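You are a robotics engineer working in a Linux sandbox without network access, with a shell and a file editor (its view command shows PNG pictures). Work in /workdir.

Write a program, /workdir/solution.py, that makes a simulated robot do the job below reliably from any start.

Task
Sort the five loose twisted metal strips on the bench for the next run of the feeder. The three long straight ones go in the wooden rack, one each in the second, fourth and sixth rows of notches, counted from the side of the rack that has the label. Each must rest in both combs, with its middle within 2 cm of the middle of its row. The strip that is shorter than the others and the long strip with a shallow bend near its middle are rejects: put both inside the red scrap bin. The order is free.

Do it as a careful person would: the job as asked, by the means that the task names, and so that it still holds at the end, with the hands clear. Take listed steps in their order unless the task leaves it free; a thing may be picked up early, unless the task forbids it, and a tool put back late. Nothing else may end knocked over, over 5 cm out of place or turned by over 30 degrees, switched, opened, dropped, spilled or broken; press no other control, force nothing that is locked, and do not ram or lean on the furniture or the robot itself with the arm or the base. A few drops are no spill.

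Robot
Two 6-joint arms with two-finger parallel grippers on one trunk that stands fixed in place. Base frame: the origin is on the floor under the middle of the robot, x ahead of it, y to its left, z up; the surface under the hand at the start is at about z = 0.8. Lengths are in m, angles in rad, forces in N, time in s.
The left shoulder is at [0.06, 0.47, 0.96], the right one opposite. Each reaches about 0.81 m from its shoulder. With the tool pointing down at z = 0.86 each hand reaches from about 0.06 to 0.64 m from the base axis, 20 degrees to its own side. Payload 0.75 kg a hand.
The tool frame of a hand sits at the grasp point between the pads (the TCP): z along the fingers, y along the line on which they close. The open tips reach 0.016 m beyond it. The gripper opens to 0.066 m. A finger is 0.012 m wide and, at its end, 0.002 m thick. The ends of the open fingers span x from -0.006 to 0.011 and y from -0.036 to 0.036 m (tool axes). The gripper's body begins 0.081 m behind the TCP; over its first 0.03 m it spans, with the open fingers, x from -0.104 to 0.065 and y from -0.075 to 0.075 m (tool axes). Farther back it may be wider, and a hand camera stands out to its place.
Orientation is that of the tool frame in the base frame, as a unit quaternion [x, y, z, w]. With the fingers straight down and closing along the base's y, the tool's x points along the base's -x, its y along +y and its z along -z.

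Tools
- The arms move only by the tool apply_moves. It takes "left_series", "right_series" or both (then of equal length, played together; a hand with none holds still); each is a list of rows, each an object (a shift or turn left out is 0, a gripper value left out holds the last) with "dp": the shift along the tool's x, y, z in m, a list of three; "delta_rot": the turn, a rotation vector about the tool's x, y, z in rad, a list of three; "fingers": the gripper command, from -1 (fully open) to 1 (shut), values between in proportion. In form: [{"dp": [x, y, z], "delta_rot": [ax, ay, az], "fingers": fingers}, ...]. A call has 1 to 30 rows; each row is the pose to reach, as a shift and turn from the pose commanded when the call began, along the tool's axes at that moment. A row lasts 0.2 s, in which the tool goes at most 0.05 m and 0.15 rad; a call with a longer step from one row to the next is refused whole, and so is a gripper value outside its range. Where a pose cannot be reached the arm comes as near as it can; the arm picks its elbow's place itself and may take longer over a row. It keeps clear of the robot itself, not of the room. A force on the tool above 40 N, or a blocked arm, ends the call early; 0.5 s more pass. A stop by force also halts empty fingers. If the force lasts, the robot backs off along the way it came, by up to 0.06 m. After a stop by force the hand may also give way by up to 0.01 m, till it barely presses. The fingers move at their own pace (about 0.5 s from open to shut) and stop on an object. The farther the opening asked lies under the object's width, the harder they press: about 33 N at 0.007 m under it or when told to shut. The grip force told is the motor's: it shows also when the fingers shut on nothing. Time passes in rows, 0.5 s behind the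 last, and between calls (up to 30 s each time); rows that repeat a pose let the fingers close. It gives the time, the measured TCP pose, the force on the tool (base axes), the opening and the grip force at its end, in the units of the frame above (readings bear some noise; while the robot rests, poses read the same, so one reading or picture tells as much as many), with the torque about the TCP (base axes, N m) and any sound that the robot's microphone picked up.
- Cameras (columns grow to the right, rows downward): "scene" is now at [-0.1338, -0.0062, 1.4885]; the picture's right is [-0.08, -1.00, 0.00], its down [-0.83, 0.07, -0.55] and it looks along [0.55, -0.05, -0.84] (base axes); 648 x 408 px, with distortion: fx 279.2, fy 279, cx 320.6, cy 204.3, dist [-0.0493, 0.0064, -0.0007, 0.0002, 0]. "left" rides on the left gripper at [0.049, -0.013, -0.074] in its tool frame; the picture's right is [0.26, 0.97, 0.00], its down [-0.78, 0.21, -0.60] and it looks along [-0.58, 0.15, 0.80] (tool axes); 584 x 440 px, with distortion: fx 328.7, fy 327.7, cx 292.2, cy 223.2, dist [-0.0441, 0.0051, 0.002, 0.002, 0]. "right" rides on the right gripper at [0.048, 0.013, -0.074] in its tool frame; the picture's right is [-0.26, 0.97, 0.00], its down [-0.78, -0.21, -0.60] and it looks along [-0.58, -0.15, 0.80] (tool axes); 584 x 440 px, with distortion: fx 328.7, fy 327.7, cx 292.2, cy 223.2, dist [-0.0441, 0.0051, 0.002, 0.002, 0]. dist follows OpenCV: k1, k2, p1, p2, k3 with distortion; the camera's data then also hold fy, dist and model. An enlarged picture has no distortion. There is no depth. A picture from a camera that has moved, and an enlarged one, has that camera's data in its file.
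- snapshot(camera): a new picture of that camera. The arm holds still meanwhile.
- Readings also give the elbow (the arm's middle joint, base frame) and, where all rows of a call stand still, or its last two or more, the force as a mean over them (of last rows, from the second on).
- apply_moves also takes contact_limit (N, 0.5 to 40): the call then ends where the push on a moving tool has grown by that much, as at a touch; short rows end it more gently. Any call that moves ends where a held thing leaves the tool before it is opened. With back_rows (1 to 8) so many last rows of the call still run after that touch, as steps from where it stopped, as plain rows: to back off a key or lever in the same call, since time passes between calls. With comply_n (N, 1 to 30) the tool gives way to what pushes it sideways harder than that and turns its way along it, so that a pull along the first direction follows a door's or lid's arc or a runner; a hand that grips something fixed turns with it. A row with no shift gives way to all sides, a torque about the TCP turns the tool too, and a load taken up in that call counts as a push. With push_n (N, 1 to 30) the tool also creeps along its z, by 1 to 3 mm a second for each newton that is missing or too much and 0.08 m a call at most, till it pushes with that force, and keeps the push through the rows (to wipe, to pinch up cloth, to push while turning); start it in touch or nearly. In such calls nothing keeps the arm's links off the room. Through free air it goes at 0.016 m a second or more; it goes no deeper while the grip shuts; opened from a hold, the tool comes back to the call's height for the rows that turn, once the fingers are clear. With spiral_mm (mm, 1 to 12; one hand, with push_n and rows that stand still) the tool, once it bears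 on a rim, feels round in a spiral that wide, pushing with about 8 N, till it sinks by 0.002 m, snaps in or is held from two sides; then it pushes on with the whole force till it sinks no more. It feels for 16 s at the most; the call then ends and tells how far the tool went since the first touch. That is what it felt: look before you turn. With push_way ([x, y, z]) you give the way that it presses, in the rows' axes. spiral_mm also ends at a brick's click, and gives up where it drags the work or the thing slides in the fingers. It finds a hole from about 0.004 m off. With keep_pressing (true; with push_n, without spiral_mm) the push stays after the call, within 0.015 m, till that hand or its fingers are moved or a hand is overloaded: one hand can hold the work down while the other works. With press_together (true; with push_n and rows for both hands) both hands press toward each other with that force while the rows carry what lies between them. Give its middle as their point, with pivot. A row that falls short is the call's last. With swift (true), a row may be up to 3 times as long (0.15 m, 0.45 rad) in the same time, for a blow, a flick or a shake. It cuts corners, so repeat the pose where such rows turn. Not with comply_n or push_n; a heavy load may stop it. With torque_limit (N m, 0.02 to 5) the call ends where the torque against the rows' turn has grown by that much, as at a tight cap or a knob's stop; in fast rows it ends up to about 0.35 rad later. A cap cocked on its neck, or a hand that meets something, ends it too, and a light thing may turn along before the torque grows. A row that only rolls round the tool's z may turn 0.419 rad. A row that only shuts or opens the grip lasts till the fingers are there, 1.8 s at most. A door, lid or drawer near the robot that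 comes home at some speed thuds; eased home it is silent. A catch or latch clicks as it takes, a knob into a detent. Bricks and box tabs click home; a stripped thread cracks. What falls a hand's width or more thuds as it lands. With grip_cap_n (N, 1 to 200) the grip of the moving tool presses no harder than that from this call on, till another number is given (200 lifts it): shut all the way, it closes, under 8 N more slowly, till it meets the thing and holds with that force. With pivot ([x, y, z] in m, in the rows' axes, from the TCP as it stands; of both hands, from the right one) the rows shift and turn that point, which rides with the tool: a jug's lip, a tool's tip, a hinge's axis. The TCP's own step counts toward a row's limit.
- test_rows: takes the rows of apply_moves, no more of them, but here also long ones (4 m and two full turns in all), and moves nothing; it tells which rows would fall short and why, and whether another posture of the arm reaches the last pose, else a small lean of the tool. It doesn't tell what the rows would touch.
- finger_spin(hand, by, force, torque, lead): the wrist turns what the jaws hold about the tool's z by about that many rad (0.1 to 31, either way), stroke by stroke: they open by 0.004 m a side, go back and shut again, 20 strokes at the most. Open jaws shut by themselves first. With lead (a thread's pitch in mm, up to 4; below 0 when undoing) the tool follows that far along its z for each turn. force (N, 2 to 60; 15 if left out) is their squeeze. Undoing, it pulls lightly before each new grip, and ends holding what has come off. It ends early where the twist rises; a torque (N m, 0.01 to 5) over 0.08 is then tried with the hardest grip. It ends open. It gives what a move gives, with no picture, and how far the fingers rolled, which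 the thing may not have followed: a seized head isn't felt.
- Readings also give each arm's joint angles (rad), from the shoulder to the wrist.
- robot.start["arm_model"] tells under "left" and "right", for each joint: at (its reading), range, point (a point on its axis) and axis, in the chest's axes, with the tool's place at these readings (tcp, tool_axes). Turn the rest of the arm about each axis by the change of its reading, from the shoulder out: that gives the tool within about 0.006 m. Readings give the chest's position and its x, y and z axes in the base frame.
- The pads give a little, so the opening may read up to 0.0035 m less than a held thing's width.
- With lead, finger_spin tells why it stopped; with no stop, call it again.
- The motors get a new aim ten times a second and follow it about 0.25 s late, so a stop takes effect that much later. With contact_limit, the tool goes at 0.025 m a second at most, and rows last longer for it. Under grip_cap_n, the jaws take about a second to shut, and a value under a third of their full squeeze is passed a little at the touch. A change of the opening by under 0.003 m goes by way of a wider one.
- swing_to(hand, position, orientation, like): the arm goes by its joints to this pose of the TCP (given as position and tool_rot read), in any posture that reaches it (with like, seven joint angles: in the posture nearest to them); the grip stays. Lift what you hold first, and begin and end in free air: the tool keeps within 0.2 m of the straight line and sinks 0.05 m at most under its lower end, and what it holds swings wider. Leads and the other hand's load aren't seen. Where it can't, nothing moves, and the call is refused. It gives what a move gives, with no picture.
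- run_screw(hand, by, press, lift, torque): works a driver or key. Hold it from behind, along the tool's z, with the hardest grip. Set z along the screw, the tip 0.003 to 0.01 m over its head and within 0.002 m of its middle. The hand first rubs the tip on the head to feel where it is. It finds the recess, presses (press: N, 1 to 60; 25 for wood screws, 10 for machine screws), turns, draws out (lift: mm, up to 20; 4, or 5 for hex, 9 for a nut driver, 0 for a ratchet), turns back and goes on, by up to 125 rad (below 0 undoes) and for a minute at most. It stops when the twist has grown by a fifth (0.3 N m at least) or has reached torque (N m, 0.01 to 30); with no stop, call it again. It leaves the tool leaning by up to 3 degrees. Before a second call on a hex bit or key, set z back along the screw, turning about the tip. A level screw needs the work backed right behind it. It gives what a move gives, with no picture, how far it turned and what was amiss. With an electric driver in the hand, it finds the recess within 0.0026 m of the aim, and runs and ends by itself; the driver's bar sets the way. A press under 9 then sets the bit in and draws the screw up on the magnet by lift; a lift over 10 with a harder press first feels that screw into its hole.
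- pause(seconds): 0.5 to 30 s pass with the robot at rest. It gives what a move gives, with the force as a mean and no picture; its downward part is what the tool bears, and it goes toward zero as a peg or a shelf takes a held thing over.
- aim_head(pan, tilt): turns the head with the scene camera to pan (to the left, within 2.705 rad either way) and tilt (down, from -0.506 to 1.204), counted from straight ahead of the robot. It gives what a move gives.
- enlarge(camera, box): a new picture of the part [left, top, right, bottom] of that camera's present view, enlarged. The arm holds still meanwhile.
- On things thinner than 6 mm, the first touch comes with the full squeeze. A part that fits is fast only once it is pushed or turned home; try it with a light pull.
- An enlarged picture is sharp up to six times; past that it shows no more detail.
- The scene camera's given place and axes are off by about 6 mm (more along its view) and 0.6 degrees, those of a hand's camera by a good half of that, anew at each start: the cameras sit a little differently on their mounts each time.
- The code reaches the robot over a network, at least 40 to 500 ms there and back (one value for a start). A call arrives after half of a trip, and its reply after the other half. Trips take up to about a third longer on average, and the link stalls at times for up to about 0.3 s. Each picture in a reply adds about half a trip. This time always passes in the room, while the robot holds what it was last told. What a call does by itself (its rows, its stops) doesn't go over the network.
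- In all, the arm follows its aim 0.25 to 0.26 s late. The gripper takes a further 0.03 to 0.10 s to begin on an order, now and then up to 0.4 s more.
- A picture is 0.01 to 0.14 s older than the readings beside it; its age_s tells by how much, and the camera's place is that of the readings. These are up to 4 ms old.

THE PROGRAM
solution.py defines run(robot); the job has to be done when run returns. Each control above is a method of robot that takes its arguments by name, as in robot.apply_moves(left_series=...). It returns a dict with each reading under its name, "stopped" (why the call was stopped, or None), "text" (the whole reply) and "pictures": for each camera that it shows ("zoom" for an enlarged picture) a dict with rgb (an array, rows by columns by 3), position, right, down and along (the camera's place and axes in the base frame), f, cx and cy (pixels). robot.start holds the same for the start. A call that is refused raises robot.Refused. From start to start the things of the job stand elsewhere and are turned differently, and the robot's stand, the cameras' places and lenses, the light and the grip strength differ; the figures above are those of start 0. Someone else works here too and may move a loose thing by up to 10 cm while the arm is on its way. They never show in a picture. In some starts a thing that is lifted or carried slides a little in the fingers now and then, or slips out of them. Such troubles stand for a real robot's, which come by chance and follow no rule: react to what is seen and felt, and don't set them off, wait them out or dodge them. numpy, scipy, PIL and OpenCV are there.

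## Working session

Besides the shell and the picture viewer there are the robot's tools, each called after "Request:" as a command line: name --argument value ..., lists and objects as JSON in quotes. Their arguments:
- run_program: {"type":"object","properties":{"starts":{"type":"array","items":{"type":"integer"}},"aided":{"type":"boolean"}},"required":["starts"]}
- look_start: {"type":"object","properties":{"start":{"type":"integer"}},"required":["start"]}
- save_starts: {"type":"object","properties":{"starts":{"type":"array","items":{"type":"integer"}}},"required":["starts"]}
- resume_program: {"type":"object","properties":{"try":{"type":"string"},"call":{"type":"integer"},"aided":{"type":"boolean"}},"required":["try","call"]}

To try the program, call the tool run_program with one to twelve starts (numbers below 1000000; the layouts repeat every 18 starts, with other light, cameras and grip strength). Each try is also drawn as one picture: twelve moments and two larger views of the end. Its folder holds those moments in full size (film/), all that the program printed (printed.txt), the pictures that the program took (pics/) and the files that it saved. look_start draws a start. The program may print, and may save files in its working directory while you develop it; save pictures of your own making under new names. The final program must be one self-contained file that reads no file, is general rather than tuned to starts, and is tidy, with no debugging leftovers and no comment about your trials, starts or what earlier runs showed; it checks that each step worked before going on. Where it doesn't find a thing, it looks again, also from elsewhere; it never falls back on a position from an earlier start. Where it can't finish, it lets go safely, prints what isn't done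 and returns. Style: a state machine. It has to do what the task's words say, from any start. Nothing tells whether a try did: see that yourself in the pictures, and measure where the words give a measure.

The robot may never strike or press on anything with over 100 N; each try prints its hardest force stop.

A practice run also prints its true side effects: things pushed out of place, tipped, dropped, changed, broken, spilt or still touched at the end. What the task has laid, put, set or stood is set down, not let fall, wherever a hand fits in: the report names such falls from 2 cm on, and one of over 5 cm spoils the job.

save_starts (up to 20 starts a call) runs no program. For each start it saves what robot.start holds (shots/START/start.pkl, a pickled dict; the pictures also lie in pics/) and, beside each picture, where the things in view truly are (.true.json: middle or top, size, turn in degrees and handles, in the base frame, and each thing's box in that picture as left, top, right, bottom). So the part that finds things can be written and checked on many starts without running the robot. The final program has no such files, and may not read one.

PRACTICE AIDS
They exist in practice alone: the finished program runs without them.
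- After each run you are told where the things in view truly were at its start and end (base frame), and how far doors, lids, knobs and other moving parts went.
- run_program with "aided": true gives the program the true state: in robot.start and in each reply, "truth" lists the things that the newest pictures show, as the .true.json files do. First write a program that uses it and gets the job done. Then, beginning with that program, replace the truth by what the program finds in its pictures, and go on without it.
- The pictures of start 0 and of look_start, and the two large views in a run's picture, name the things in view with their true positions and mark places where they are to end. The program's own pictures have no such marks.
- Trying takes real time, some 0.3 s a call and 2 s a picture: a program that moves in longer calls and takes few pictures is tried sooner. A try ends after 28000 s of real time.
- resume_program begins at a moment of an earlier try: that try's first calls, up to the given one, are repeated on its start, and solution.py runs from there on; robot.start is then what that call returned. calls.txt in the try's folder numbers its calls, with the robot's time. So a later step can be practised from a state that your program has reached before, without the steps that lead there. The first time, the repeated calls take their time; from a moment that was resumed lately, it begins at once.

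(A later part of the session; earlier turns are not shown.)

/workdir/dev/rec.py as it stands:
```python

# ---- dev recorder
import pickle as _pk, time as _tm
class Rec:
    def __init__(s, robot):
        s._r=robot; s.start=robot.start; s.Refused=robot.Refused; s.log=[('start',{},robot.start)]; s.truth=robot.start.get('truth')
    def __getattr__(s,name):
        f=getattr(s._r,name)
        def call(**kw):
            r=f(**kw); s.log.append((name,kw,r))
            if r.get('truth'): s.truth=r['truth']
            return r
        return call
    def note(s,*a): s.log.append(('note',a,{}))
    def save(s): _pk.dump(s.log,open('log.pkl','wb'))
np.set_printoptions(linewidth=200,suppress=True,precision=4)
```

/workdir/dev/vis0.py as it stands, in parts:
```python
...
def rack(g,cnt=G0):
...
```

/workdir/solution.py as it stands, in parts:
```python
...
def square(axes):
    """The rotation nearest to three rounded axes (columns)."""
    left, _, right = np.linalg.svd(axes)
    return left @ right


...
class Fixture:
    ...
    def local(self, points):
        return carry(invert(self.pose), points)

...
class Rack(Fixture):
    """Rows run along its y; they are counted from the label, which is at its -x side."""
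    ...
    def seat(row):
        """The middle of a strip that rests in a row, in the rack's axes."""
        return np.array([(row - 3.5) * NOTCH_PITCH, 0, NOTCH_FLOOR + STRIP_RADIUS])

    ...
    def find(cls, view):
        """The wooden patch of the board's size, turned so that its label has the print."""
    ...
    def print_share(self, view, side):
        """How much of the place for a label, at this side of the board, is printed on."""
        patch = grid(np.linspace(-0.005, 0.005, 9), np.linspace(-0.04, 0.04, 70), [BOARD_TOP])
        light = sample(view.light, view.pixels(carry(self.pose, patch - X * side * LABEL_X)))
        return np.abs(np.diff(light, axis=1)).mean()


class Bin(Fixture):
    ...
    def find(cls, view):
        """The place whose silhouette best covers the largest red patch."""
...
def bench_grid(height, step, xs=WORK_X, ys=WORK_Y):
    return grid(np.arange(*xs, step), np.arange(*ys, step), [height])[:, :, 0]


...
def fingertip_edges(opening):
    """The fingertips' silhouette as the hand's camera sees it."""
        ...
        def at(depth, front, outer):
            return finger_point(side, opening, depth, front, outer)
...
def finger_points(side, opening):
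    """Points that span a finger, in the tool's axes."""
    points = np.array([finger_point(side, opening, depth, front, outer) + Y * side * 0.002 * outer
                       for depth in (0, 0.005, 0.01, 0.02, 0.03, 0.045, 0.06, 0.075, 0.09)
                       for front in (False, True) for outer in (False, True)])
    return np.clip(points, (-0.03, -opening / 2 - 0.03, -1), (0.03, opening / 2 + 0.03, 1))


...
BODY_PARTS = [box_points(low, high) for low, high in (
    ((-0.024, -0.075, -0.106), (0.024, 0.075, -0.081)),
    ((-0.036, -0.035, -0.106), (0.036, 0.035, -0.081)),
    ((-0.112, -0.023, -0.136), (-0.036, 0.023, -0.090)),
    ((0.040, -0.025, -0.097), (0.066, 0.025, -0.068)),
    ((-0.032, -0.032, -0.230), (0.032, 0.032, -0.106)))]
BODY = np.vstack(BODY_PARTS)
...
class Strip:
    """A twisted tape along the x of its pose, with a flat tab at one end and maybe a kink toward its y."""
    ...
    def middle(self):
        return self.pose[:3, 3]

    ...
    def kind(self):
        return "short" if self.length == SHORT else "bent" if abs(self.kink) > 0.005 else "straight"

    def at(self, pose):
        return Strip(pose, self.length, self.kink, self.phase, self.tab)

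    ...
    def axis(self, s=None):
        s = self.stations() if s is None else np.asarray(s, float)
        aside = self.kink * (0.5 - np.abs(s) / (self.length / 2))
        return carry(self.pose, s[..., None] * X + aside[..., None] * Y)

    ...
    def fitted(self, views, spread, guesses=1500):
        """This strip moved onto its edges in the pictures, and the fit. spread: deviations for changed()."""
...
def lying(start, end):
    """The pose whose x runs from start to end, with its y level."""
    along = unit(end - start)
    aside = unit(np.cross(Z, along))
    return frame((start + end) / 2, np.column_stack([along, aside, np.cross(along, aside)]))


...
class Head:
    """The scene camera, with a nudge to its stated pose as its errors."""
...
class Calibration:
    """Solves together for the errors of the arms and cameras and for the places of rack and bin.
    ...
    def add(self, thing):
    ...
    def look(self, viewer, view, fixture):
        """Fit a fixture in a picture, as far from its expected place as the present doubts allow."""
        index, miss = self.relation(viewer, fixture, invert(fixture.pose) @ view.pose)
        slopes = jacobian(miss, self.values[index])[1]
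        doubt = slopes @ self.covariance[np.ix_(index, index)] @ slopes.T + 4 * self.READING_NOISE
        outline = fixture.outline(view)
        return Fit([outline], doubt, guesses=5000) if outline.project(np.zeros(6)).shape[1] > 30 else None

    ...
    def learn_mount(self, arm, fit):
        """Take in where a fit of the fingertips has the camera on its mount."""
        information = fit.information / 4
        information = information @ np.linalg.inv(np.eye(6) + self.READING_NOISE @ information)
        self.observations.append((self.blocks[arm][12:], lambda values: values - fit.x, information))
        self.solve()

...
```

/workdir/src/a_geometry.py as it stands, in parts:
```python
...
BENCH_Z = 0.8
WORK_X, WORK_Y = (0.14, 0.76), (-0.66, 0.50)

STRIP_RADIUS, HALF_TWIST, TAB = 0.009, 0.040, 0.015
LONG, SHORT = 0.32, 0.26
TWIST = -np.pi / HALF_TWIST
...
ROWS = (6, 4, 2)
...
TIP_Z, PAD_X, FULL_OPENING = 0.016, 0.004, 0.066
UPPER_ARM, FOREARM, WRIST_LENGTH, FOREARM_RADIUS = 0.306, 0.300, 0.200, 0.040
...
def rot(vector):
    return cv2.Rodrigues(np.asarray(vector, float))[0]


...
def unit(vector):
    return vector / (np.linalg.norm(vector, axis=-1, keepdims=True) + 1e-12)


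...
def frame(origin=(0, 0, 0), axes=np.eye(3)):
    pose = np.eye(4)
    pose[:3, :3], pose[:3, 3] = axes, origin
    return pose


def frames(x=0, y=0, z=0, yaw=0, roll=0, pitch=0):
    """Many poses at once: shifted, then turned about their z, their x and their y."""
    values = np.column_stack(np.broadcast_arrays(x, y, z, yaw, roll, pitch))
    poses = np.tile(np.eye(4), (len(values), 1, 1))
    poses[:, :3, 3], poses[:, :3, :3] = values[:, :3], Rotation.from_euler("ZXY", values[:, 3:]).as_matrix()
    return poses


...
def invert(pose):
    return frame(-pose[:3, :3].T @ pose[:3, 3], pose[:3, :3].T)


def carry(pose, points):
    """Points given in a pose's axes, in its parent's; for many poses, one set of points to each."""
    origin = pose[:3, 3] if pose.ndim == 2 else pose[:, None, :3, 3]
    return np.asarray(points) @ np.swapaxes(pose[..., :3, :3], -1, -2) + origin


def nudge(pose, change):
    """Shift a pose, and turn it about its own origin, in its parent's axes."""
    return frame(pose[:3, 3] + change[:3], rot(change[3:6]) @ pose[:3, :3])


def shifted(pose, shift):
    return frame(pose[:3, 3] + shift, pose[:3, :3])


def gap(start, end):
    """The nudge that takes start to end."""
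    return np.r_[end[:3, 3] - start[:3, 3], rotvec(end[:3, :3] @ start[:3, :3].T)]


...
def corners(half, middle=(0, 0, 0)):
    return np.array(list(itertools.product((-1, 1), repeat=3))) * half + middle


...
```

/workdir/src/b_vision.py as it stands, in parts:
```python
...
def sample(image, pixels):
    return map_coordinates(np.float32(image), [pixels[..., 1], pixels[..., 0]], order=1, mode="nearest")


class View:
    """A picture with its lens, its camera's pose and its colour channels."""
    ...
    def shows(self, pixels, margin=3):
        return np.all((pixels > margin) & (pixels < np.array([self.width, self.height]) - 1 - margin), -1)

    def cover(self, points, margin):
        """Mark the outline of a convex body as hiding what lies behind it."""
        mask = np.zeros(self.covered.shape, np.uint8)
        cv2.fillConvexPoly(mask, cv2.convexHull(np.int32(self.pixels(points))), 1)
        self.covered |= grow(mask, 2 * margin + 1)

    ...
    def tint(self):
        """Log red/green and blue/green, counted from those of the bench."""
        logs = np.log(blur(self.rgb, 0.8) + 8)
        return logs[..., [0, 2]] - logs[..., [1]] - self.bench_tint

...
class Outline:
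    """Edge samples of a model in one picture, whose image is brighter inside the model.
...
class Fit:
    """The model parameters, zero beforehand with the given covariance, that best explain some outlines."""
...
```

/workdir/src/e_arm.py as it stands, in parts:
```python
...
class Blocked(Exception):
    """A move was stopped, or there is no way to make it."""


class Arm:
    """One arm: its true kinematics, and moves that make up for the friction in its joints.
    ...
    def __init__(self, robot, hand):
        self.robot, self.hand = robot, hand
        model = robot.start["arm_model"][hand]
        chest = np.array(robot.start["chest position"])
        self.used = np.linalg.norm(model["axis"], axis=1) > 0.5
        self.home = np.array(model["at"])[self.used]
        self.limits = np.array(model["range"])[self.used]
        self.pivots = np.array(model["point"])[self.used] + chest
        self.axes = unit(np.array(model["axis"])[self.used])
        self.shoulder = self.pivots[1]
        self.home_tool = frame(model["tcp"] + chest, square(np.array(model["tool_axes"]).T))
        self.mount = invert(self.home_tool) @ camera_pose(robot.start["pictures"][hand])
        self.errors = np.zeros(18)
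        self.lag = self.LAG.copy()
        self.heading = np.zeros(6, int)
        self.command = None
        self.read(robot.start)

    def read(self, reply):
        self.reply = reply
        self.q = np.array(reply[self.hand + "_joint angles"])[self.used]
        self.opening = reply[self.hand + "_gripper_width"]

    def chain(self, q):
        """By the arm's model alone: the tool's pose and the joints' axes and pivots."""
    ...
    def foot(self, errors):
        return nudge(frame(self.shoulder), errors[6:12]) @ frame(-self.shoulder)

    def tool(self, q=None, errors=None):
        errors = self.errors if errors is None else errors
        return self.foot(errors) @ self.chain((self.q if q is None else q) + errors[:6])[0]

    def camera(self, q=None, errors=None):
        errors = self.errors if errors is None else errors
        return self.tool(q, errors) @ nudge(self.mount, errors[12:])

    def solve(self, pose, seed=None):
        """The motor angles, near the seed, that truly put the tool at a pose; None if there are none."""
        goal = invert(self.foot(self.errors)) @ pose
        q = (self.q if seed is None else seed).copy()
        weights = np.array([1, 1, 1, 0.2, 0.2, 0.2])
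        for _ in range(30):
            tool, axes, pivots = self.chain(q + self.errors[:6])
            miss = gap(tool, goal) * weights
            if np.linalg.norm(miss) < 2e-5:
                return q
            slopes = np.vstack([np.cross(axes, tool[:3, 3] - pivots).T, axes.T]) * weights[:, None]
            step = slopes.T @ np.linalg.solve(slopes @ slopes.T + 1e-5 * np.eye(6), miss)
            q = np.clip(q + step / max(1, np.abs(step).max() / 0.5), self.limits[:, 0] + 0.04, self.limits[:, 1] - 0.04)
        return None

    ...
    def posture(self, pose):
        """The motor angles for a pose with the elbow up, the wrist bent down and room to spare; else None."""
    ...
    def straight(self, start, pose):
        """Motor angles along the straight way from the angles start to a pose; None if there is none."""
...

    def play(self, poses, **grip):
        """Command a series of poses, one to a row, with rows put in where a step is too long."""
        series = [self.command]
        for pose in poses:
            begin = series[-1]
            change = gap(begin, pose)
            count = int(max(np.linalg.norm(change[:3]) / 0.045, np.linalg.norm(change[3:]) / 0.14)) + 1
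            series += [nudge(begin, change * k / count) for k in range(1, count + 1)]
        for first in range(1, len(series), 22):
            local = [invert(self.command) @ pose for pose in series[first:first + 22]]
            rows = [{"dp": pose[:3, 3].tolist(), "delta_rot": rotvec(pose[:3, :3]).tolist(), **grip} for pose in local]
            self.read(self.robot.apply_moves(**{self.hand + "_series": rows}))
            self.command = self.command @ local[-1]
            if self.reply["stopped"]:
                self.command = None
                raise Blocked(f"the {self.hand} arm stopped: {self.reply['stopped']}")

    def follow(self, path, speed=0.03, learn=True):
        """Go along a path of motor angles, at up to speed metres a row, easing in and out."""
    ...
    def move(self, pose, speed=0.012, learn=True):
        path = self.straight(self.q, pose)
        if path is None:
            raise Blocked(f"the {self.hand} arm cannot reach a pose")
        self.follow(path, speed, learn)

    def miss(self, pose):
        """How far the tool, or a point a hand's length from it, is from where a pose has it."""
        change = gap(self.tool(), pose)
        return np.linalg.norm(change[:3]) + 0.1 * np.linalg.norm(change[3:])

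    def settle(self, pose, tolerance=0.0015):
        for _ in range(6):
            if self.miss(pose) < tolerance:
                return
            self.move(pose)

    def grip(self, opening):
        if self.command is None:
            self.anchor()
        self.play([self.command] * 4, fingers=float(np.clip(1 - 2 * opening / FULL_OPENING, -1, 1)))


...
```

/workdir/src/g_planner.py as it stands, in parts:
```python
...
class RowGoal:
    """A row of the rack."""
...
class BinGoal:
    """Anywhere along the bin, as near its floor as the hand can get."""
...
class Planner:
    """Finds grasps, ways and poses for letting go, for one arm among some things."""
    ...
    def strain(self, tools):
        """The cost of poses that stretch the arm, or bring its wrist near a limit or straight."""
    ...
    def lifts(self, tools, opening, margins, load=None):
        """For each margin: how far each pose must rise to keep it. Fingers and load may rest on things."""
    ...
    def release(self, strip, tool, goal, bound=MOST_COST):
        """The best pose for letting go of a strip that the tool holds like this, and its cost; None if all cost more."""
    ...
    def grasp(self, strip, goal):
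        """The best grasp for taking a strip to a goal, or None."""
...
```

```bash
cd /workdir; cat >> src/g_planner.py <<'EOF'

    def way(self, pose, load=None):
        """Motor angles that lead up, across and down to a pose, as low as the things allow."""
        arm, here = self.arm, self.arm.tool()
        level = min(here[2, 3], pose[2, 3])
        for _ in range(10):
            start, end = (shifted(low, Z * max(level - low[2, 3], 0)) for low in (here, pose))
            rise, top = arm.straight(arm.q, start), arm.posture(end)
            descent = None if top is None else arm.straight(top, pose)
            if not (rise and descent):
                break
            across = np.linspace(rise[-1], top, 30)
            lowered = frames(z=-0.012) @ np.array([arm.tool(q) for q in across])
            lift = self.lifts(lowered, arm.opening, [0.014], load).max()
            if not lift:
                return [*rise, *across, *descent]
            level += lift + 0.004
        raise Setback(f"the {arm.hand} arm has no clear way")

    def vantages(self, target, distances, height, count):
        """Well spread postures from which the hand's camera sees a target, with the hand well above everything."""
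        random = np.random.default_rng(0)
        yaw, roll, pitch, distance = random.uniform((1.2, -0.7, -0.7, distances[0]), (5.1, 0.7, 0.7, distances[1]),
                                                    (1500, 4)).T
        tools = frames(yaw=yaw, roll=roll + np.pi, pitch=pitch)
        cameras = tools @ self.arm.mount
        tools[:, :3, 3] = target - distance[:, None] * unit(cameras[:, :3, 2] - 0.25 * cameras[:, :3, 1]) - cameras[:, :3, 3]
        hand = carry(tools, np.vstack([BODY, Z * TIP_Z]))
        tools = tools[(self.strain(tools) < 3) & (hand[..., 2].min(1) > height) & (hand[..., 0].max(1) < HAND_LIMIT_X)
                      & (self.lifts(tools, FULL_OPENING, [0.07])[0] == 0)]
        postures = [q for q in map(self.arm.posture, tools[:50]) if q is not None]
        chosen = sorted(postures, key=lambda q: np.linalg.norm(q - self.arm.q))[:1]
        while len(chosen) < min(count, len(postures)):
            chosen.append(max(postures, key=lambda q: np.linalg.norm(q - np.array(chosen), axis=1).min()))
        return chosen
EOF
cat > src/h_cell.py <<'EOF'


# ---------------------------------------------------------------- the bench as the robot knows it

class Cell:
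    """The arms, the cameras and what they have shown."""

    TILES = [corners((0.29, 0.31, 0.02), (0.44, y, BENCH_Z + 0.02)) for y in (-0.33, 0.12)]

    def __init__(self, robot):
        self.robot = robot
        self.right, self.left = self.arms = [Arm(robot, hand) for hand in ("right", "left")]
        robot.aim_head(pan=-0.15, tilt=0.8)
        self.scene = robot.snapshot(camera="scene")["pictures"]["scene"]
        self.head = Head(self.scene)
        self.calibration = Calibration()
        for viewer in (self.head, *self.arms):
            self.calibration.add(viewer)
        self.tints = {}
        self.rack = self.bin = None
        self.loose, self.racked, self.binned = [], {}, []

    def planner(self, arm, without=None):
        things = [self.rack, self.bin, *self.loose, *self.racked.values(), *self.binned]
        return Planner(arm, [thing for thing in things if thing not in (None, without)])

    def view(self, viewer, picture):
        """A picture with the robot masked out. A camera's first one gives the colour of the bench."""
        view = View(picture, viewer.camera(), self.tints.get(viewer, (0, 0)))
        for arm in self.arms:
            for part in arm.hulls(own_camera=arm is viewer):
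                view.cover(part, 4)
        if viewer not in self.tints:
            pixels = view.pixels(bench_grid(BENCH_Z, 0.01, (0.22, 0.45), (-0.55, 0.5)))
            pixels = pixels[view.shows(pixels) & (sample(view.covered, pixels) < 0.5)]
            self.tints[viewer] = [np.median(sample(view.tint[..., k], pixels)) for k in (0, 1)]
            return self.view(viewer, picture)
        return view

    def hand_view(self, arm):
        return self.view(arm, self.robot.snapshot(camera=arm.hand)["pictures"][arm.hand])

    def scene_view(self, points):
        """An enlarged picture of some points from the scene camera."""
        whole = View(self.scene, self.head.camera())
        pixels = np.clip(whole.pixels(points), 10, (whole.width - 10, whole.height - 10))
        box = np.r_[pixels.min(0) - 10, pixels.max(0) + 10].astype(int).tolist()
        return self.view(self.head, self.robot.enlarge(camera="scene", box=box)["pictures"]["zoom"])

    def park(self, arm):
        pose = frame((0.30, arm.shoulder[1], 1.15), rot(Y * np.pi))
        if arm.miss(pose) > 0.05:
            arm.follow(self.planner(arm).way(pose), 0.04)

    def learn(self, viewer, view, fixture):
        """Calibrate by a fixture in a picture; tells whether it was where it might be."""
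        fit = self.calibration.look(viewer, view, fixture)
        seen = fit is not None and fit.share > 0.6
        if seen:
            self.calibration.learn(viewer, view, fixture, fit)
        return seen

    def find_fixture(self, kind, view):
        fixture = kind.find(view)
        if fixture:
            self.calibration.add(fixture)
        if not (fixture and self.learn(self.head, view, fixture)):
            return None
        if kind is Rack and fixture.print_share(view, 1) > fixture.print_share(view, -1):
            fixture = Rack(fixture.place + [0, 0, np.pi])
            self.calibration.add(fixture)
            self.learn(self.head, view, fixture)
        return fixture

    def calibrate(self, arm, fixture, distances, height):
        """Fit the camera's mount by the fingertips, then the arm by views of a fixture."""
        view, edges = self.hand_view(arm), fingertip_edges(arm.opening)
        view.covered[:] = False
        outline = Outline(view, -view.light / 60, view.covered, lambda x: view.pixels(edges, nudge(arm.mount, x)))
        fit = Fit([outline], np.diag(arm.ERROR_SPREAD[12:] ** 2))
        if fit.share > 0.6:
            self.calibration.learn_mount(arm, fit)
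        postures, good = self.planner(arm).vantages(fixture.pose[:3, 3], distances, height, 7), 0
        while postures:
            q = postures.pop(np.argmin([np.linalg.norm(q - arm.q) for q in postures]))
            arm.follow(self.planner(arm).way(arm.tool(q)), 0.04)
            good += self.learn(arm, self.hand_view(arm), fixture)
        self.park(arm)
        return good
EOF
python3 - <<'EOF'
def sub(f,a,b):
    s=open(f).read(); assert a in s,(f,a); open(f,'w').write(s.replace(a,b,1))
def cut(f,a,b,new=''):
    s=open(f).read(); i=s.index(a); j=s.index(b,i); open(f,'w').write(s[:i]+new+s[j:])
E='/workdir/src/e_arm.py'
s=open(E).read().replace('Blocked','Setback').replace('"""A move was stopped, or there is no way to make it."""','"""A step did not work."""'); open(E,'w').write(s)
sub('/workdir/src/a_geometry.py','WORK_X, WORK_Y = (0.14, 0.76), (-0.66, 0.50)','WORK_X, WORK_Y = (0.14, 0.76), (-0.66, 0.50)\nHAND_LIMIT_X = 0.62')
sub(E,'    def solve(self, pose','''    def hulls(self, own_camera):
        """Convex sets of points that together cover the arm in a picture."""
        fingers = [finger_points(side, self.opening) for side in (-1, 1)]
        if own_camera:
            return [carry(self.tool(), np.vstack([points[:28], points[:28] + (-0.04, 0.1 * side, 0)]))
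                    for side, points in zip((-1, 1), fingers)]
        joints = carry(self.foot(self.errors), self.chain(self.q + self.errors[:6])[2][[1, 2, 4]])
        links = [corners(FOREARM_RADIUS, joint) for joint in joints]
        return ([carry(self.tool(), part) for part in fingers + BODY_PARTS]
                + [np.vstack(pair) for pair in itertools.pairwise(links)])

    def solve(self, pose''')
sub(E,'    def play(self','''    def back_off(self):
        """After a stop: rise a little from wherever the last command is."""
        self.command = self.chain(self.q)[0]
        self.play([shifted(self.command, Z * 0.015), shifted(self.command, Z * 0.03)])
        self.command = None

    def play(self''')
sub('/workdir/src/b_vision.py','''        mask = np.zeros(self.covered.shape, np.uint8)
''','''        if carry(invert(self.pose), points)[:, 2].min() < 0.002:
            return
        mask = np.zeros(self.covered.shape, np.uint8)
''')
EOF
cat > dev/ex5.py <<'EOF'

def run(robot):
    robot=Rec(robot)
    try: go(robot)
    finally: robot.save()

def go(robot):
    c=Cell(robot)
    for a in c.arms: c.park(a)
    V=[c.scene_view(t) for t in c.TILES]
    c.rack=c.find_fixture(Rack,V[0]); c.bin=c.find_fixture(Bin,V[1])
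    g=c.calibrate(c.right,c.rack,(.2,.36),.94), c.calibrate(c.left,c.bin,(.3,.5),1.0)
    def snap(tag,v,arm=None,**k):
        robot.note('view',tag,v.pose,v.bench_tint,np.packbits(v.covered),arm and arm.tool(),c.rack.place.copy(),c.bin.place.copy(),k); return v
    def T(): return [t for t in robot.truth if 'twisted' in t['name']]
    T0={t['name']:t for t in robot.start['truth']}
    gr=np.array(T0['fourth rack groove']['top']); offR=carry(c.rack.pose,c.rack.seat(4))-gr; offR[2]=0
    offB=np.r_[c.bin.place[:2]-T0['red scrap bin']['centre'][:2],0]
    print('cal',g,offR[:2]*1e3,offB[:2]*1e3,np.degrees([c.rack.place[2],c.bin.place[2]]),T0['red scrap bin']['yaw'])
    def mk(t):
        a=np.radians(t['yaw']); d=np.array([np.cos(a),np.sin(a),0]); n=t['name']; m=np.array(t['centre'])+(offR if 'metal' in n else offB)
        s=Strip(lying(m-d,m+d),SHORT if 'short' in n else LONG,0.011 if 'bent' in n else 0,0,-1); s.phase=np.pi/2+TWIST*(s.length/2-TAB); return s
    def rel(arm,s):
        t=min(T(),key=lambda t:np.linalg.norm(t['centre']-arm.tool()[:3,3])+(mk(t).kind!=s.kind)); h=invert(arm.tool())@mk(t).pose
        return f"{np.int32(np.round(h[:3,3]*1e3))} y{np.degrees(h[1,0]/h[0,0]):.0f} f{t['foot_top_z'][1]-t['foot_top_z'][0]:.3f} w{arm.opening*1e3:.1f}"
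    rows=list(ROWS); done=0
    for turn in range(8):
        for a in c.arms: c.park(a)
        robot.snapshot(camera='scene'); tr=T()
        for k,t in enumerate(c.TILES): snap('tile',c.scene_view(t),truth=tr)
        c.loose=[mk(t) for t in tr if t['centre'][2]<.82 and np.abs(c.bin.local(np.array(t['centre']))[0])>.08 or t['centre'][2]<.82 and t['name']=='twisted metal strip']
        if not c.loose: break
        s=min(c.loose,key=lambda s:(s.kind=='bent',-s.middle[0]))
        A=c.right if s.kind=='straight' else c.left
        goal=RowGoal(c.rack,rows[0]) if A is c.right else BinGoal(c.bin)
        P=c.planner(A,s); Q=c.planner(A)
        try:
            G=P.grasp(s,goal)
            A.follow(Q.way(shifted(G,Z*.08)),.04); v=snap('hover',c.hand_view(A),A,truth=T())
            if s.kind=='bent':
                s2=max((Strip(s.pose,LONG,k,s.phase,-1).fitted([v],[.004,.001,.003,.02,.2,.002]) for k in(.011,-.011)),key=lambda r:r[1].support)[0]
            else: s2=s.fitted([v],[.004,.001,.003,.02,.2,.0003])[0]
            now=min(T(),key=lambda t:np.linalg.norm(mk(t).middle-s.middle))
            if np.linalg.norm(mk(now).middle-s.middle)>.004: print('MOVED at hover',now['centre'],s.middle); continue
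            G=P.grasp(s2,goal); A.grip(P.OPENING)
            A.follow(Q.way(shifted(G,Z*.03)),.015); A.settle(shifted(G,Z*.03)); snap('near',c.hand_view(A),A,truth=T())
            now=min(T(),key=lambda t:np.linalg.norm(mk(t).middle-s.middle))
            if np.linalg.norm(mk(now).middle-s.middle)>.004: print('MOVED at near',now['centre'],s.middle); continue
            A.move(G,.008,False); m=A.miss(G); A.grip(0); G=A.tool(); c.loose.remove(s); s=s2
            held=invert(G)@s.pose
            print(s.kind,'lean',np.int32(np.degrees(G[:2,2])),f'miss {m*1e3:.1f}',np.int32(np.round(held[:3,3]*1e3)),f'y{np.degrees(held[1,0]/held[0,0]):.0f} w{A.opening*1e3:.1f}',end=' | ')
            A.move(shifted(G,Z*.03)); snap('lift',c.hand_view(A),A,held=s.at(held).__dict__,truth=T()); print(rel(A,s),end=' | ')
            snap('lift_scene',c.scene_view(s.at(A.tool()@held).corners),A,held=s.at(held).__dict__,truth=T())
            D,_=P.release(s,G,goal); load=carry(invert(G),s.axis())
            U=shifted(D,Z*goal.hover); A.follow(P.way(U,load),.03); A.settle(U,.002)
            snap('over',c.hand_view(A),A,held=s.at(held).__dict__,truth=T()); print(rel(A,s),end=' | ')
            snap('over_scene',c.scene_view(np.vstack([goal.fixture.corners,s.at(A.tool()@held).corners])),A,held=s.at(held).__dict__,truth=T())
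            A.move(D,.012,False); print(f'lay {gap(D,A.tool())[:3]*1e3} w{A.opening*1e3:.1f} F{np.linalg.norm(A.reply[A.hand+"_force"]):.0f}',end=' ')
            laid=s.at(A.tool()@held); A.grip(goal.opening); A.move(U,.012); A.grip(FULL_OPENING)
            W=U@frame((.07,0,-.13)) if A is c.right else U@frame((.03,0,-.05))
            A.follow(P.way(W),.03); snap('inspect',c.hand_view(A),A,laid=laid.__dict__,truth=T()); print(f'z {laid.middle[2]:.3f}')
            if A is c.right: c.racked[rows.pop(0)]=laid
            else: laid.pose[2,3]=.812; c.binned.append(laid.at(laid.pose))
        except Setback as e:
            print('SETBACK',e,A.opening,A.reply['time'])
            if A.command is None: A.back_off()
            A.grip(.04)
EOF
cat src/[a-h]_*.py dev/rec.py dev/ex5.py | sed 's/precision=4/precision=1/' > solution.py; python3 -c "import solution"
```

```text
(no output)
```

Request:
run_program --starts '[1,17]' --aided true

```text
start 1: the program crashed; ended at 172 s after 80 calls; force stops 0; side effects: none; picture: runs/006_start1/film.png
truly, at the start (base frame, m): twisted metal strip middle [0.443, -0.334, 0.809], turned -90.0 degrees; sixth rack groove top [0.64, -0.28, 0.824], turned -90.0 degrees; twisted metal strip middle [0.338, -0.329, 0.809], turned -90.0 degrees; fourth rack groove top [0.58, -0.28, 0.824], turned -90.0 degrees; twisted metal strip middle [0.231, -0.327, 0.809], turned -90.0 degrees; second rack groove top [0.52, -0.28, 0.824], turned -90.0 degrees; short twisted strip middle [0.262, 0.222, 0.809], turned 95.0 degrees; red scrap bin middle [0.522, 0.084, 0.862], turned -170.0 degrees; bent twisted strip middle [0.379, 0.12, 0.809], turned -90.0 degrees; second tube brush tuft middle [0.471, 0.402,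 0.814], slid to -0.0 (shut 0.0, open 0.002); first tube brush tuft middle [0.479, 0.402, 0.814], slid to -0.0 (shut 0.0, open 0.002); red emergency stop middle [0.628, 0.458, 0.892], slid to 0.0 (shut 0.0, open 0.008); third tube brush tuft middle [0.471, 0.402, 0.806], slid to -0.0 (shut 0.0, open 0.002); fourth tube brush tuft middle [0.479, 0.402, 0.806], slid to -0.0 (shut 0.0, open 0.002); black lift switch middle [0.628, 0.525, 0.876], turned to 0.0 degrees (shut 0.0, open 60.0); brass push rod middle [0.524, 0.55, 0.81], turned -89.0 degrees
truly, at the end (base frame, m): twisted metal strip middle [0.642, -0.279, 0.833], turned -90.0 degrees; sixth rack groove top [0.641, -0.28, 0.824], turned -90.0 degrees; twisted metal strip middle [0.338, -0.329, 0.809], turned -90.0 degrees; fourth rack groove top [0.581, -0.28, 0.824], turned -90.0 degrees; twisted metal strip middle [0.231, -0.327, 0.809], turned -90.0 degrees; second rack groove top [0.521, -0.279, 0.824], turned -90.0 degrees; short twisted strip middle [0.262, 0.222, 0.809], turned 95.0 degrees; red scrap bin middle [0.522, 0.084, 0.862], turned -170.0 degrees; bent twisted strip middle [0.379, 0.12, 0.809], turned -90.0 degrees; first tube brush tuft middle [0.479, 0.402, 0.814], slid to -0.0 (shut 0.0, open 0.002); third tube brush tuft middle [0.471, 0.402, 0.806], slid to -0.0 (shut 0.0, open 0.002); red emergency stop middle [0.628, 0.458, 0.892], slid to 0.0 (shut 0.0, open 0.008); brass push rod middle [0.524, 0.55, 0.81], turned -89.0 degrees; black lift switch middle [0.628, 0.525, 0.876], turned to 0.0 degrees (shut 0.0, open 60.0); green feed button middle [0.628, 0.59, 0.87], slid to -0.0 (shut 0.0, open 0.005)
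truly, parts that move: second tube brush tuft slides from 0 (shut) to 2 (open) mm: -0 at the start, -0 to -0 on the way, -0 at the end; first tube brush tuft slides from 0 (shut) to 2 (open) mm: -0 at the start, -0 to -0 on the way, -0 at the end; red emergency stop slides from 0 (shut) to 8 (open) mm: 0 at the start, 0 to 0 on the way, 0 at the end; third tube brush tuft slides from 0 (shut) to 2 (open) mm: -0 at the start, -0 to -0 on the way, -0 at the end; fourth tube brush tuft slides from 0 (shut) to 2 (open) mm: -0 at the start, -0 to -0 on the way, -0 at the end; black lift switch turns from 0 (shut) to 60 (open) degrees: 0 at the start, 0 to 0 on the way, 0 at the end; green feed button slides from 0 (shut) to 5 (open) mm: -0 at the start, -0 to -0 on the way, -0 at the end; black pusher bar slides from 0 (shut) to 68 (open) mm: 0 at the start, 0 to 0 on the way, 0 at the end
cal (np.int64(7), np.int64(7)) [-1.2 -3.4] [-0.7 -2.9] [0.1 9.7] -170.0
straight lean [12  0] miss 0.9 [32  0  8] y0 w6.7 | [32  2 11] y3 f0.019 w6.6 | [32  2 11] y3 f0.030 w6.9 | lay [0.9 0.4 6.1] w7.2 F17 z 0.839
Traceback (most recent call last):
  File "solution.py", line 1262, in run
    try: go(robot)
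         ~~^^^^^^^
  File "solution.py", line 1286, in go
    for a in c.arms: c.park(a)
                     ~~~~~~^^^
  File "solution.py", line 1206, in park
    arm.follow(self.planner(arm).way(pose), 0.04)
    ~~~~~~~~~~^^^^^^^^^^^^^^^^^^^^^^^^^^^^^^^^^^^
  File "solution.py", line 832, in follow
    self.play(poses + poses[-1:])
    ~~~~~~~~~^^^^^^^^^^^^^^^^^^^^
  File "solution.py", line 807, in play
    self.read(self.robot.apply_moves(**{self.hand + "_series": rows}))
              ~~~~~~~~~~~~~~~~~~~~~~^^^^^^^^^^^^^^^^^^^^^^^^^^^^^^^^^
  File "solution.py", line 1252, in call
    r=f(**kw); s.log.append((name,kw,r))
Refused: row 1 steps farther than a row can; nothing moved

start 17: the program crashed; ended at 146 s after 77 calls; force stops 0; side effects: none; picture: runs/006_start17/film.png
truly, at the start (base frame, m): twisted metal strip middle [0.41, -0.38, 0.809], turned -90.0 degrees; sixth rack groove top [0.64, -0.33, 0.824], turned -90.0 degrees; twisted metal strip middle [0.316, -0.38, 0.809], turned -90.0 degrees; fourth rack groove top [0.58, -0.33, 0.824], turned -90.0 degrees; twisted metal strip middle [0.278, -0.376, 0.809], turned -90.0 degrees; second rack groove top [0.52, -0.33, 0.824], turned -90.0 degrees; short twisted strip middle [0.297, 0.057, 0.809], turned -98.0 degrees; red scrap bin middle [0.534, 0.043, 0.862], turned 2.0 degrees; bent twisted strip middle [0.384, 0.014, 0.809], turned 83.0 degrees; second tube brush tuft middle [0.471, 0.352, 0.814], slid to -0.0 (shut 0.0, open 0.002); first tube brush tuft middle [0.479, 0.352, 0.814], slid to -0.0 (shut 0.0, open 0.002); third tube brush tuft middle [0.471, 0.352, 0.806], slid to -0.0 (shut 0.0, open 0.002); wooden strip rack middle [0.565, -0.33, 0.816],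 turned -90.0 degrees; brass push rod middle [0.524, 0.5, 0.81], turned -89.0 degrees; red emergency stop middle [0.628, 0.408, 0.892], slid to 0.0 (shut 0.0, open 0.008); black lift switch middle [0.628, 0.475, 0.876], turned to 0.0 degrees (shut 0.0, open 60.0)
truly, at the end (base frame, m): twisted metal strip middle [0.641, -0.332, 0.833], turned -90.0 degrees; sixth rack groove top [0.64, -0.33, 0.824], turned -90.0 degrees; twisted metal strip middle [0.316, -0.38, 0.809], turned -90.0 degrees; fourth rack groove top [0.58, -0.33, 0.824], turned -90.0 degrees; twisted metal strip middle [0.278, -0.376, 0.809], turned -90.0 degrees; second rack groove top [0.52, -0.33, 0.824], turned -90.0 degrees; short twisted strip middle [0.297, 0.057, 0.809], turned -98.0 degrees; red scrap bin middle [0.534, 0.043, 0.862], turned 2.0 degrees; bent twisted strip middle [0.384, 0.014, 0.809], turned 83.0 degrees; second tube brush tuft middle [0.471, 0.352, 0.814], slid to -0.0 (shut 0.0, open 0.002); first tube brush tuft middle [0.479, 0.352, 0.814], slid to -0.0 (shut 0.0, open 0.002); third tube brush tuft middle [0.471, 0.352, 0.806], slid to -0.0 (shut 0.0, open 0.002); brass push rod middle [0.524, 0.5, 0.81], turned -89.0 degrees; red emergency stop middle [0.628, 0.408, 0.892], slid to 0.0 (shut 0.0, open 0.008); black lift switch middle [0.628, 0.475, 0.876], turned to 0.0 degrees (shut 0.0, open 60.0); green feed button middle [0.628, 0.54, 0.87], slid to -0.0 (shut 0.0, open 0.005)
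truly, parts that move: second tube brush tuft slides from 0 (shut) to 2 (open) mm: -0 at the start, -0 to -0 on the way, -0 at the end; first tube brush tuft slides from 0 (shut) to 2 (open) mm: -0 at the start, -0 to -0 on the way, -0 at the end; third tube brush tuft slides from 0 (shut) to 2 (open) mm: -0 at the start, -0 to -0 on the way, -0 at the end; red emergency stop slides from 0 (shut) to 8 (open) mm: 0 at the start, 0 to 0 on the way, 0 at the end; black lift switch turns from 0 (shut) to 60 (open) degrees: 0 at the start, 0 to 0 on the way, 0 at the end; green feed button slides from 0 (shut) to 5 (open) mm: -0 at the start, -0 to -0 on the way, -0 at the end; black pusher bar slides from 0 (shut) to 68 (open) mm: 0 at the start, 0 to 0 on the way, 0 at the end; wooden strip lift slides from 0 (shut) to 50 (open) mm: -0 at the start, -0 to -0 on the way, -0 at the end
cal (np.int64(7), np.int64(7)) [-4.1  1.2] [-4.7  1.5] [360.2   2.7] 2.0
straight lean [4 0] miss 1.9 [-11   0   7] y0 w7.8 | [-11   0   9] y1 f0.019 w7.8 | [-10   0   9] y0 f0.026 w7.9 | lay [ 0.2 -1.7  0.8] w7.9 F9 z 0.834
Traceback (most recent call last):
  File "solution.py", line 1262, in run
    try: go(robot)
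         ~~^^^^^^^
  File "solution.py", line 1286, in go
    for a in c.arms: c.park(a)
                     ~~~~~~^^^
  File "solution.py", line 1206, in park
    arm.follow(self.planner(arm).way(pose), 0.04)
    ~~~~~~~~~~^^^^^^^^^^^^^^^^^^^^^^^^^^^^^^^^^^^
  File "solution.py", line 832, in follow
    self.play(poses + poses[-1:])
    ~~~~~~~~~^^^^^^^^^^^^^^^^^^^^
  File "solution.py", line 807, in play
    self.read(self.robot.apply_moves(**{self.hand + "_series": rows}))
              ~~~~~~~~~~~~~~~~~~~~~~^^^^^^^^^^^^^^^^^^^^^^^^^^^^^^^^^
  File "solution.py", line 1252, in call
    r=f(**kw); s.log.append((name,kw,r))
Refused: row 1 steps farther than a row can; nothing moved
```

```bash
cd /workdir; python3 - <<'EOF'
def sub(f,a,b):
    s=open(f).read(); assert a in s,(f,a); open(f,'w').write(s.replace(a,b,1))
E='/workdir/src/e_arm.py'
sub(E,'''            local = [invert(self.command) @ pose for pose in series[first:first + 22]]
''','''            part = series[first:first + 22]
            local = [invert(self.command) @ pose for pose in part]
''')
sub(E,'self.command = self.command @ local[-1]','self.command = frame(part[-1][:3, 3], square(part[-1][:3, :3]))')
EOF
cat src/[a-h]_*.py dev/rec.py dev/ex5.py | sed 's/precision=4/precision=1/' > solution.py; python3 -c "import solution"
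```

```text
(no output)
```

Request:
run_program --starts '[1,17,9]' --aided true

```text
start 1: the program ran to its end; ended at 409 s after 212 calls; force stops 1, the hardest at 54 N; side effects: none; picture: runs/007_start1/film.png
truly, at the start (base frame, m): twisted metal strip middle [0.443, -0.334, 0.809], turned -90.0 degrees; sixth rack groove top [0.64, -0.28, 0.824], turned -90.0 degrees; twisted metal strip middle [0.338, -0.329, 0.809], turned -90.0 degrees; fourth rack groove top [0.58, -0.28, 0.824], turned -90.0 degrees; twisted metal strip middle [0.231, -0.327, 0.809], turned -90.0 degrees; second rack groove top [0.52, -0.28, 0.824], turned -90.0 degrees; short twisted strip middle [0.262, 0.222, 0.809], turned 95.0 degrees; red scrap bin middle [0.522, 0.084, 0.862], turned -170.0 degrees; bent twisted strip middle [0.379, 0.12, 0.809], turned -90.0 degrees; second tube brush tuft middle [0.471, 0.402, 0.814], slid to -0.0 (shut 0.0, open 0.002); first tube brush tuft middle [0.479, 0.402, 0.814], slid to -0.0 (shut 0.0, open 0.002); red emergency stop middle [0.628, 0.458, 0.892], slid to 0.0 (shut 0.0, open 0.008); third tube brush tuft middle [0.471, 0.402, 0.806], slid to -0.0 (shut 0.0, open 0.002); fourth tube brush tuft middle [0.479, 0.402, 0.806], slid to -0.0 (shut 0.0, open 0.002); black lift switch middle [0.628, 0.525, 0.876], turned to 0.0 degrees (shut 0.0, open 60.0); brass push rod middle [0.524, 0.55, 0.81], turned -89.0 degrees
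truly, at the end (base frame, m): twisted metal strip middle [0.645, -0.28, 0.837], turned -93.0 degrees; sixth rack groove top [0.64, -0.28, 0.824], turned -90.0 degrees; twisted metal strip middle [0.58, -0.28, 0.833], turned -90.0 degrees; fourth rack groove top [0.58, -0.28, 0.824], turned -90.0 degrees; twisted metal strip middle [0.52, -0.285, 0.833], turned -91.0 degrees; second rack groove top [0.52, -0.28, 0.824], turned -90.0 degrees; short twisted strip middle [0.579, 0.136, 0.813], turned 98.0 degrees; red scrap bin middle [0.528, 0.085, 0.862], turned -172.0 degrees; bent twisted strip middle [0.561, 0.102, 0.821], turned -95.0 degrees; second tube brush tuft middle [0.471, 0.402, 0.814], slid to -0.0 (shut 0.0, open 0.002); first tube brush tuft middle [0.479, 0.402, 0.814], slid to -0.0 (shut 0.0, open 0.002); third tube brush tuft middle [0.471, 0.402, 0.806], slid to -0.0 (shut 0.0, open 0.002); red emergency stop middle [0.628, 0.458, 0.892], slid to 0.0 (shut 0.0, open 0.008); brass push rod middle [0.524, 0.55, 0.81], turned -89.0 degrees; black lift switch middle [0.628, 0.525, 0.876], turned to 0.0 degrees (shut 0.0, open 60.0); pliers middle [0.571, -0.533, 0.808], turned 0.0 degrees
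truly, parts that move: second tube brush tuft slides from 0 (shut) to 2 (open) mm: -0 at the start, -0 to -0 on the way, -0 at the end; first tube brush tuft slides from 0 (shut) to 2 (open) mm: -0 at the start, -0 to -0 on the way, -0 at the end; red emergency stop slides from 0 (shut) to 8 (open) mm: 0 at the start, 0 to 0 on the way, 0 at the end; third tube brush tuft slides from 0 (shut) to 2 (open) mm: -0 at the start, -0 to -0 on the way, -0 at the end; fourth tube brush tuft slides from 0 (shut) to 2 (open) mm: -0 at the start, -0 to -0 on the way, -0 at the end; black lift switch turns from 0 (shut) to 60 (open) degrees: 0 at the start, 0 to 0 on the way, 0 at the end; green feed button slides from 0 (shut) to 5 (open) mm: -0 at the start, -0 to -0 on the way, -0 at the end; black pusher bar slides from 0 (shut) to 68 (open) mm: 0 at the start, 0 to 0 on the way, 0 at the end
cal (np.int64(7), np.int64(7)) [-1.2 -3.2] [-0.7 -2.7] [0.1 9.7] -170.0
straight lean [13  0] miss 1.6 [33  2  9] y0 w7.4 | [33  2 11] y4 f0.021 w7.4 | [33  2 11] y3 f0.031 w7.3 | lay [2.4 0.7 5.9] w7.3 F9 z 0.839
straight lean [4 0] miss 3.8 [-10   2   9] y-0 w7.4 | [-10  -1  11] y3 f0.019 w7.2 | [-10   0  11] y3 f0.023 w7.1 | lay [1.6 1.4 4.9] w7.1 F8 z 0.838
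short lean [0 0] miss 1.8 [-2  0  6] y0 w7.7 | [0 0 7] y1 f0.021 w7.7 | [-1  0  8] y1 f0.025 w7.6 | lay [-1.5  0.8 -0.7] w7.6 F6 z 0.824
SETBACK the right arm stopped: stopped in row 1 (right hand): the force on the tool passed its limit at 54 N (the readings are from after the stop); the commanded pose is now the measured one 0.0072 297.5
straight lean [4 0] miss 1.4 [-1 -1  8] y0 w7.5 | [-1 -1 10] y2 f0.026 w7.8 | [0 0 9] y2 f0.026 w7.8 | lay [ 0.6 -0.7  2.5] w7.8 F5 z 0.835
bent lean [21  0] miss 1.8 [-66   4  14] y-2 w3.8 | [-66  -9  10] y15 f0.031 w3.4 | [-65  -9  11] y14 f0.045 w3.6 | lay [ 1.2 -0.   6.7] w3.0 F12 z 0.838

start 17: the program ran to its end; ended at 311 s after 184 calls; force stops 0; side effects: none; picture: runs/007_start17/film.png
truly, at the start (base frame, m): twisted metal strip middle [0.41, -0.38, 0.809], turned -90.0 degrees; sixth rack groove top [0.64, -0.33, 0.824], turned -90.0 degrees; twisted metal strip middle [0.316, -0.38, 0.809], turned -90.0 degrees; fourth rack groove top [0.58, -0.33, 0.824], turned -90.0 degrees; twisted metal strip middle [0.278, -0.376, 0.809], turned -90.0 degrees; second rack groove top [0.52, -0.33, 0.824], turned -90.0 degrees; short twisted strip middle [0.297, 0.057, 0.809], turned -98.0 degrees; red scrap bin middle [0.534, 0.043, 0.862], turned 2.0 degrees; bent twisted strip middle [0.384, 0.014, 0.809], turned 83.0 degrees; second tube brush tuft middle [0.471, 0.352, 0.814], slid to -0.0 (shut 0.0, open 0.002); first tube brush tuft middle [0.479, 0.352, 0.814], slid to -0.0 (shut 0.0, open 0.002); third tube brush tuft middle [0.471, 0.352, 0.806], slid to -0.0 (shut 0.0, open 0.002); wooden strip rack middle [0.565, -0.33, 0.816], turned -90.0 degrees; brass push rod middle [0.524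, 0.5, 0.81], turned -89.0 degrees; red emergency stop middle [0.628, 0.408, 0.892], slid to 0.0 (shut 0.0, open 0.008); black lift switch middle [0.628, 0.475, 0.876], turned to 0.0 degrees (shut 0.0, open 60.0)
truly, at the end (base frame, m): twisted metal strip middle [0.639, -0.329, 0.833], turned -90.0 degrees; sixth rack groove top [0.64, -0.33, 0.824], turned -90.0 degrees; twisted metal strip middle [0.581, -0.329, 0.833], turned -90.0 degrees; fourth rack groove top [0.58, -0.33, 0.824], turned -90.0 degrees; twisted metal strip middle [0.52, -0.331, 0.833], turned -91.0 degrees; second rack groove top [0.52, -0.33, 0.824], turned -90.0 degrees; short twisted strip middle [0.584, 0.085, 0.813], turned -89.0 degrees; red scrap bin middle [0.534, 0.043, 0.862], turned 2.0 degrees; bent twisted strip middle [0.57, 0.057, 0.818], turned 78.0 degrees; second tube brush tuft middle [0.471, 0.352, 0.814], slid to -0.0 (shut 0.0, open 0.002); first tube brush tuft middle [0.479, 0.352, 0.814], slid to -0.0 (shut 0.0, open 0.002); third tube brush tuft middle [0.471, 0.352, 0.806], slid to -0.0 (shut 0.0, open 0.002); brass push rod middle [0.524, 0.5, 0.81], turned -89.0 degrees; red emergency stop middle [0.628, 0.408, 0.892], slid to 0.0 (shut 0.0, open 0.008); black lift switch middle [0.628, 0.475, 0.876], turned to 0.0 degrees (shut 0.0, open 60.0); green feed button middle [0.628, 0.54, 0.87], slid to -0.0 (shut 0.0, open 0.005)
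truly, parts that move: second tube brush tuft slides from 0 (shut) to 2 (open) mm: -0 at the start, -0 to -0 on the way, -0 at the end; first tube brush tuft slides from 0 (shut) to 2 (open) mm: -0 at the start, -0 to -0 on the way, -0 at the end; third tube brush tuft slides from 0 (shut) to 2 (open) mm: -0 at the start, -0 to -0 on the way, -0 at the end; red emergency stop slides from 0 (shut) to 8 (open) mm: 0 at the start, 0 to 0 on the way, 0 at the end; black lift switch turns from 0 (shut) to 60 (open) degrees: 0 at the start, 0 to 0 on the way, 0 at the end; green feed button slides from 0 (shut) to 5 (open) mm: -0 at the start, -0 to -0 on the way, -0 at the end; black pusher bar slides from 0 (shut) to 68 (open) mm: 0 at the start, 0 to 0 on the way, 0 at the end; wooden strip lift slides from 0 (shut) to 50 (open) mm: -0 at the start, -0 to -0 on the way, -0 at the end
cal (np.int64(7), np.int64(7)) [-4.8  1.2] [-5.3  1.4] [0.2 2.7] 2.0
straight lean [4 0] miss 2.5 [-12   1   8] y0 w7.5 | [-13  -1  10] y3 f0.020 w7.5 | [-11   0  10] y2 f0.031 w7.5 | lay [0.9 1.  4.2] w7.5 F9 z 0.837
straight lean [-8  0] miss 1.6 [-14   1   9] y0 w7.4 | [-14  -1  11] y4 f0.019 w7.0 | [-14  -1  11] y3 f0.028 w6.9 | lay [1.6 0.3 4.3] w7.0 F10 z 0.837
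short lean [ -1 -14] miss 1.3 [-30   0  17] y-0 w7.3 | [-30  -1  17] y2 f0.023 w7.3 | [-30  -1  16] y1 f0.029 w7.2 | lay [ 0.5  1.1 -2.1] w7.2 F6 z 0.832
straight lean [4 0] miss 2.1 [-10  -1   8] y0 w7.4 | [-10  -1  10] y2 f0.020 w7.4 | [-9  0 10] y3 f0.019 w7.6 | lay [ 1.5 -0.5  2.6] w7.4 F8 z 0.836
bent lean [ 16 -14] miss 2.6 [-49  -6  27] y4 w4.2 | [-46 -25  22] y20 f0.031 w3.5 | [-46 -26  22] y19 f0.058 w3.5 | lay [ 2.2 -1.3  4.4] w3.5 F7 z 0.837

start 9: the program ran to its end; ended at 320 s after 185 calls; force stops 0; side effects: none; picture: runs/007_start9/film.png
truly, at the start (base frame, m): twisted metal strip middle [0.474, -0.33, 0.809], turned -90.0 degrees; sixth rack groove top [0.69, -0.28, 0.824], turned -90.0 degrees; twisted metal strip middle [0.364, -0.326, 0.809], turned -90.0 degrees; fourth rack groove top [0.63, -0.28, 0.824], turned -90.0 degrees; twisted metal strip middle [0.304, -0.313, 0.809], turned -90.0 degrees; second rack groove top [0.57, -0.28, 0.824], turned -90.0 degrees; short twisted strip middle [0.275, 0.195, 0.809], turned 102.0 degrees; red scrap bin middle [0.587, 0.127, 0.862], turned 164.0 degrees; bent twisted strip middle [0.406, 0.089, 0.809], turned 82.0 degrees; second tube brush tuft middle [0.521, 0.402, 0.814], slid to -0.0 (shut 0.0, open 0.002); first tube brush tuft middle [0.529, 0.402, 0.814], slid to -0.0 (shut 0.0, open 0.002); third tube brush tuft middle [0.521, 0.402, 0.806], slid to -0.0 (shut 0.0, open 0.002); red emergency stop middle [0.678, 0.458, 0.892], slid to 0.0 (shut 0.0, open 0.008); brass push rod middle [0.574, 0.55, 0.81], turned -89.0 degrees; black lift switch middle [0.678, 0.525, 0.876], turned to 0.0 degrees (shut 0.0, open 60.0); green feed button middle [0.678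, 0.59, 0.87], slid to -0.0 (shut 0.0, open 0.005)
truly, at the end (base frame, m): twisted metal strip middle [0.702, -0.278, 0.839], turned -97.0 degrees; sixth rack groove top [0.69, -0.28, 0.824], turned -90.0 degrees; twisted metal strip middle [0.629, -0.281, 0.833], turned -90.0 degrees; fourth rack groove top [0.63, -0.28, 0.824], turned -90.0 degrees; twisted metal strip middle [0.574, -0.277, 0.837], turned -93.0 degrees; second rack groove top [0.57, -0.279, 0.824], turned -90.0 degrees; short twisted strip middle [0.648, 0.151, 0.813], turned 72.0 degrees; red scrap bin middle [0.588, 0.127, 0.862], turned 164.0 degrees; bent twisted strip middle [0.617, 0.12, 0.819], turned 64.0 degrees; second tube brush tuft middle [0.521, 0.402, 0.814], slid to -0.0 (shut 0.0, open 0.002); first tube brush tuft middle [0.529, 0.402, 0.814], slid to -0.0 (shut 0.0, open 0.002); third tube brush tuft middle [0.521, 0.402, 0.806], slid to -0.0 (shut 0.0, open 0.002)
truly, parts that move: second tube brush tuft slides from 0 (shut) to 2 (open) mm: -0 at the start, -0 to -0 on the way, -0 at the end; first tube brush tuft slides from 0 (shut) to 2 (open) mm: -0 at the start, -0 to -0 on the way, -0 at the end; third tube brush tuft slides from 0 (shut) to 2 (open) mm: -0 at the start, -0 to -0 on the way, -0 at the end; red emergency stop slides from 0 (shut) to 8 (open) mm: 0 at the start, 0 to 0 on the way, 0 at the end; black lift switch turns from 0 (shut) to 60 (open) degrees: 0 at the start, 0 to 0 on the way, 0 at the end; green feed button slides from 0 (shut) to 5 (open) mm: -0 at the start, -0 to -0 on the way, -0 at the end; fourth tube brush tuft slides from 0 (shut) to 2 (open) mm: -0 at the start, -0 to -0 on the way, -0 at the end; black pusher bar slides from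 0 (shut) to 68 (open) mm: 0 at the start, 0 to 0 on the way, 0 at the end
cal (np.int64(7), np.int64(7)) [-1.2 -1.5] [-1.5 -1.1] [360.1 -15.9] 164.0
straight lean [0 0] miss 2.0 [-9  2  8] y0 w7.7 | [-11   0   9] y1 f0.020 w7.7 | [-10   0   9] y0 f0.028 w8.0 | lay [ 1.3 -0.4  3.1] w8.0 F7 z 0.836
straight lean [4 0] miss 1.8 [-9 -5  6] y0 w7.8 | [-8 -1  8] y1 f0.022 w7.8 | [-9  0  8] y1 f0.024 w7.8 | lay [ 1.3 -1.7  4.3] w7.8 F9 z 0.837
straight lean [4 0] miss 1.8 [-10   1   8] y0 w8.1 | [-11   0   9] y1 f0.019 w7.9 | [-10   0   9] y1 f0.021 w7.8 | lay [1.9 1.8 6.3] w7.8 F11 z 0.839
short lean [-4 -1] miss 1.0 [-36   1   7] y-0 w7.7 | [-36  -2   9] y1 f0.022 w7.5 | [-39  -2   5] y1 f0.029 w7.5 | lay [ 0.4  1.8 -1.3] w7.5 F7 z 0.818
straight lean [ -1 -28] miss 2.3 [-40   1  35] y-1 w6.5 | [-321  220  210] y-8 f0.035 w6.3 | [-252   52  388] y-10 f0.033 w5.7 | lay [ 1.9 -2.1  5.7] w5.6 F9 z 0.842
```

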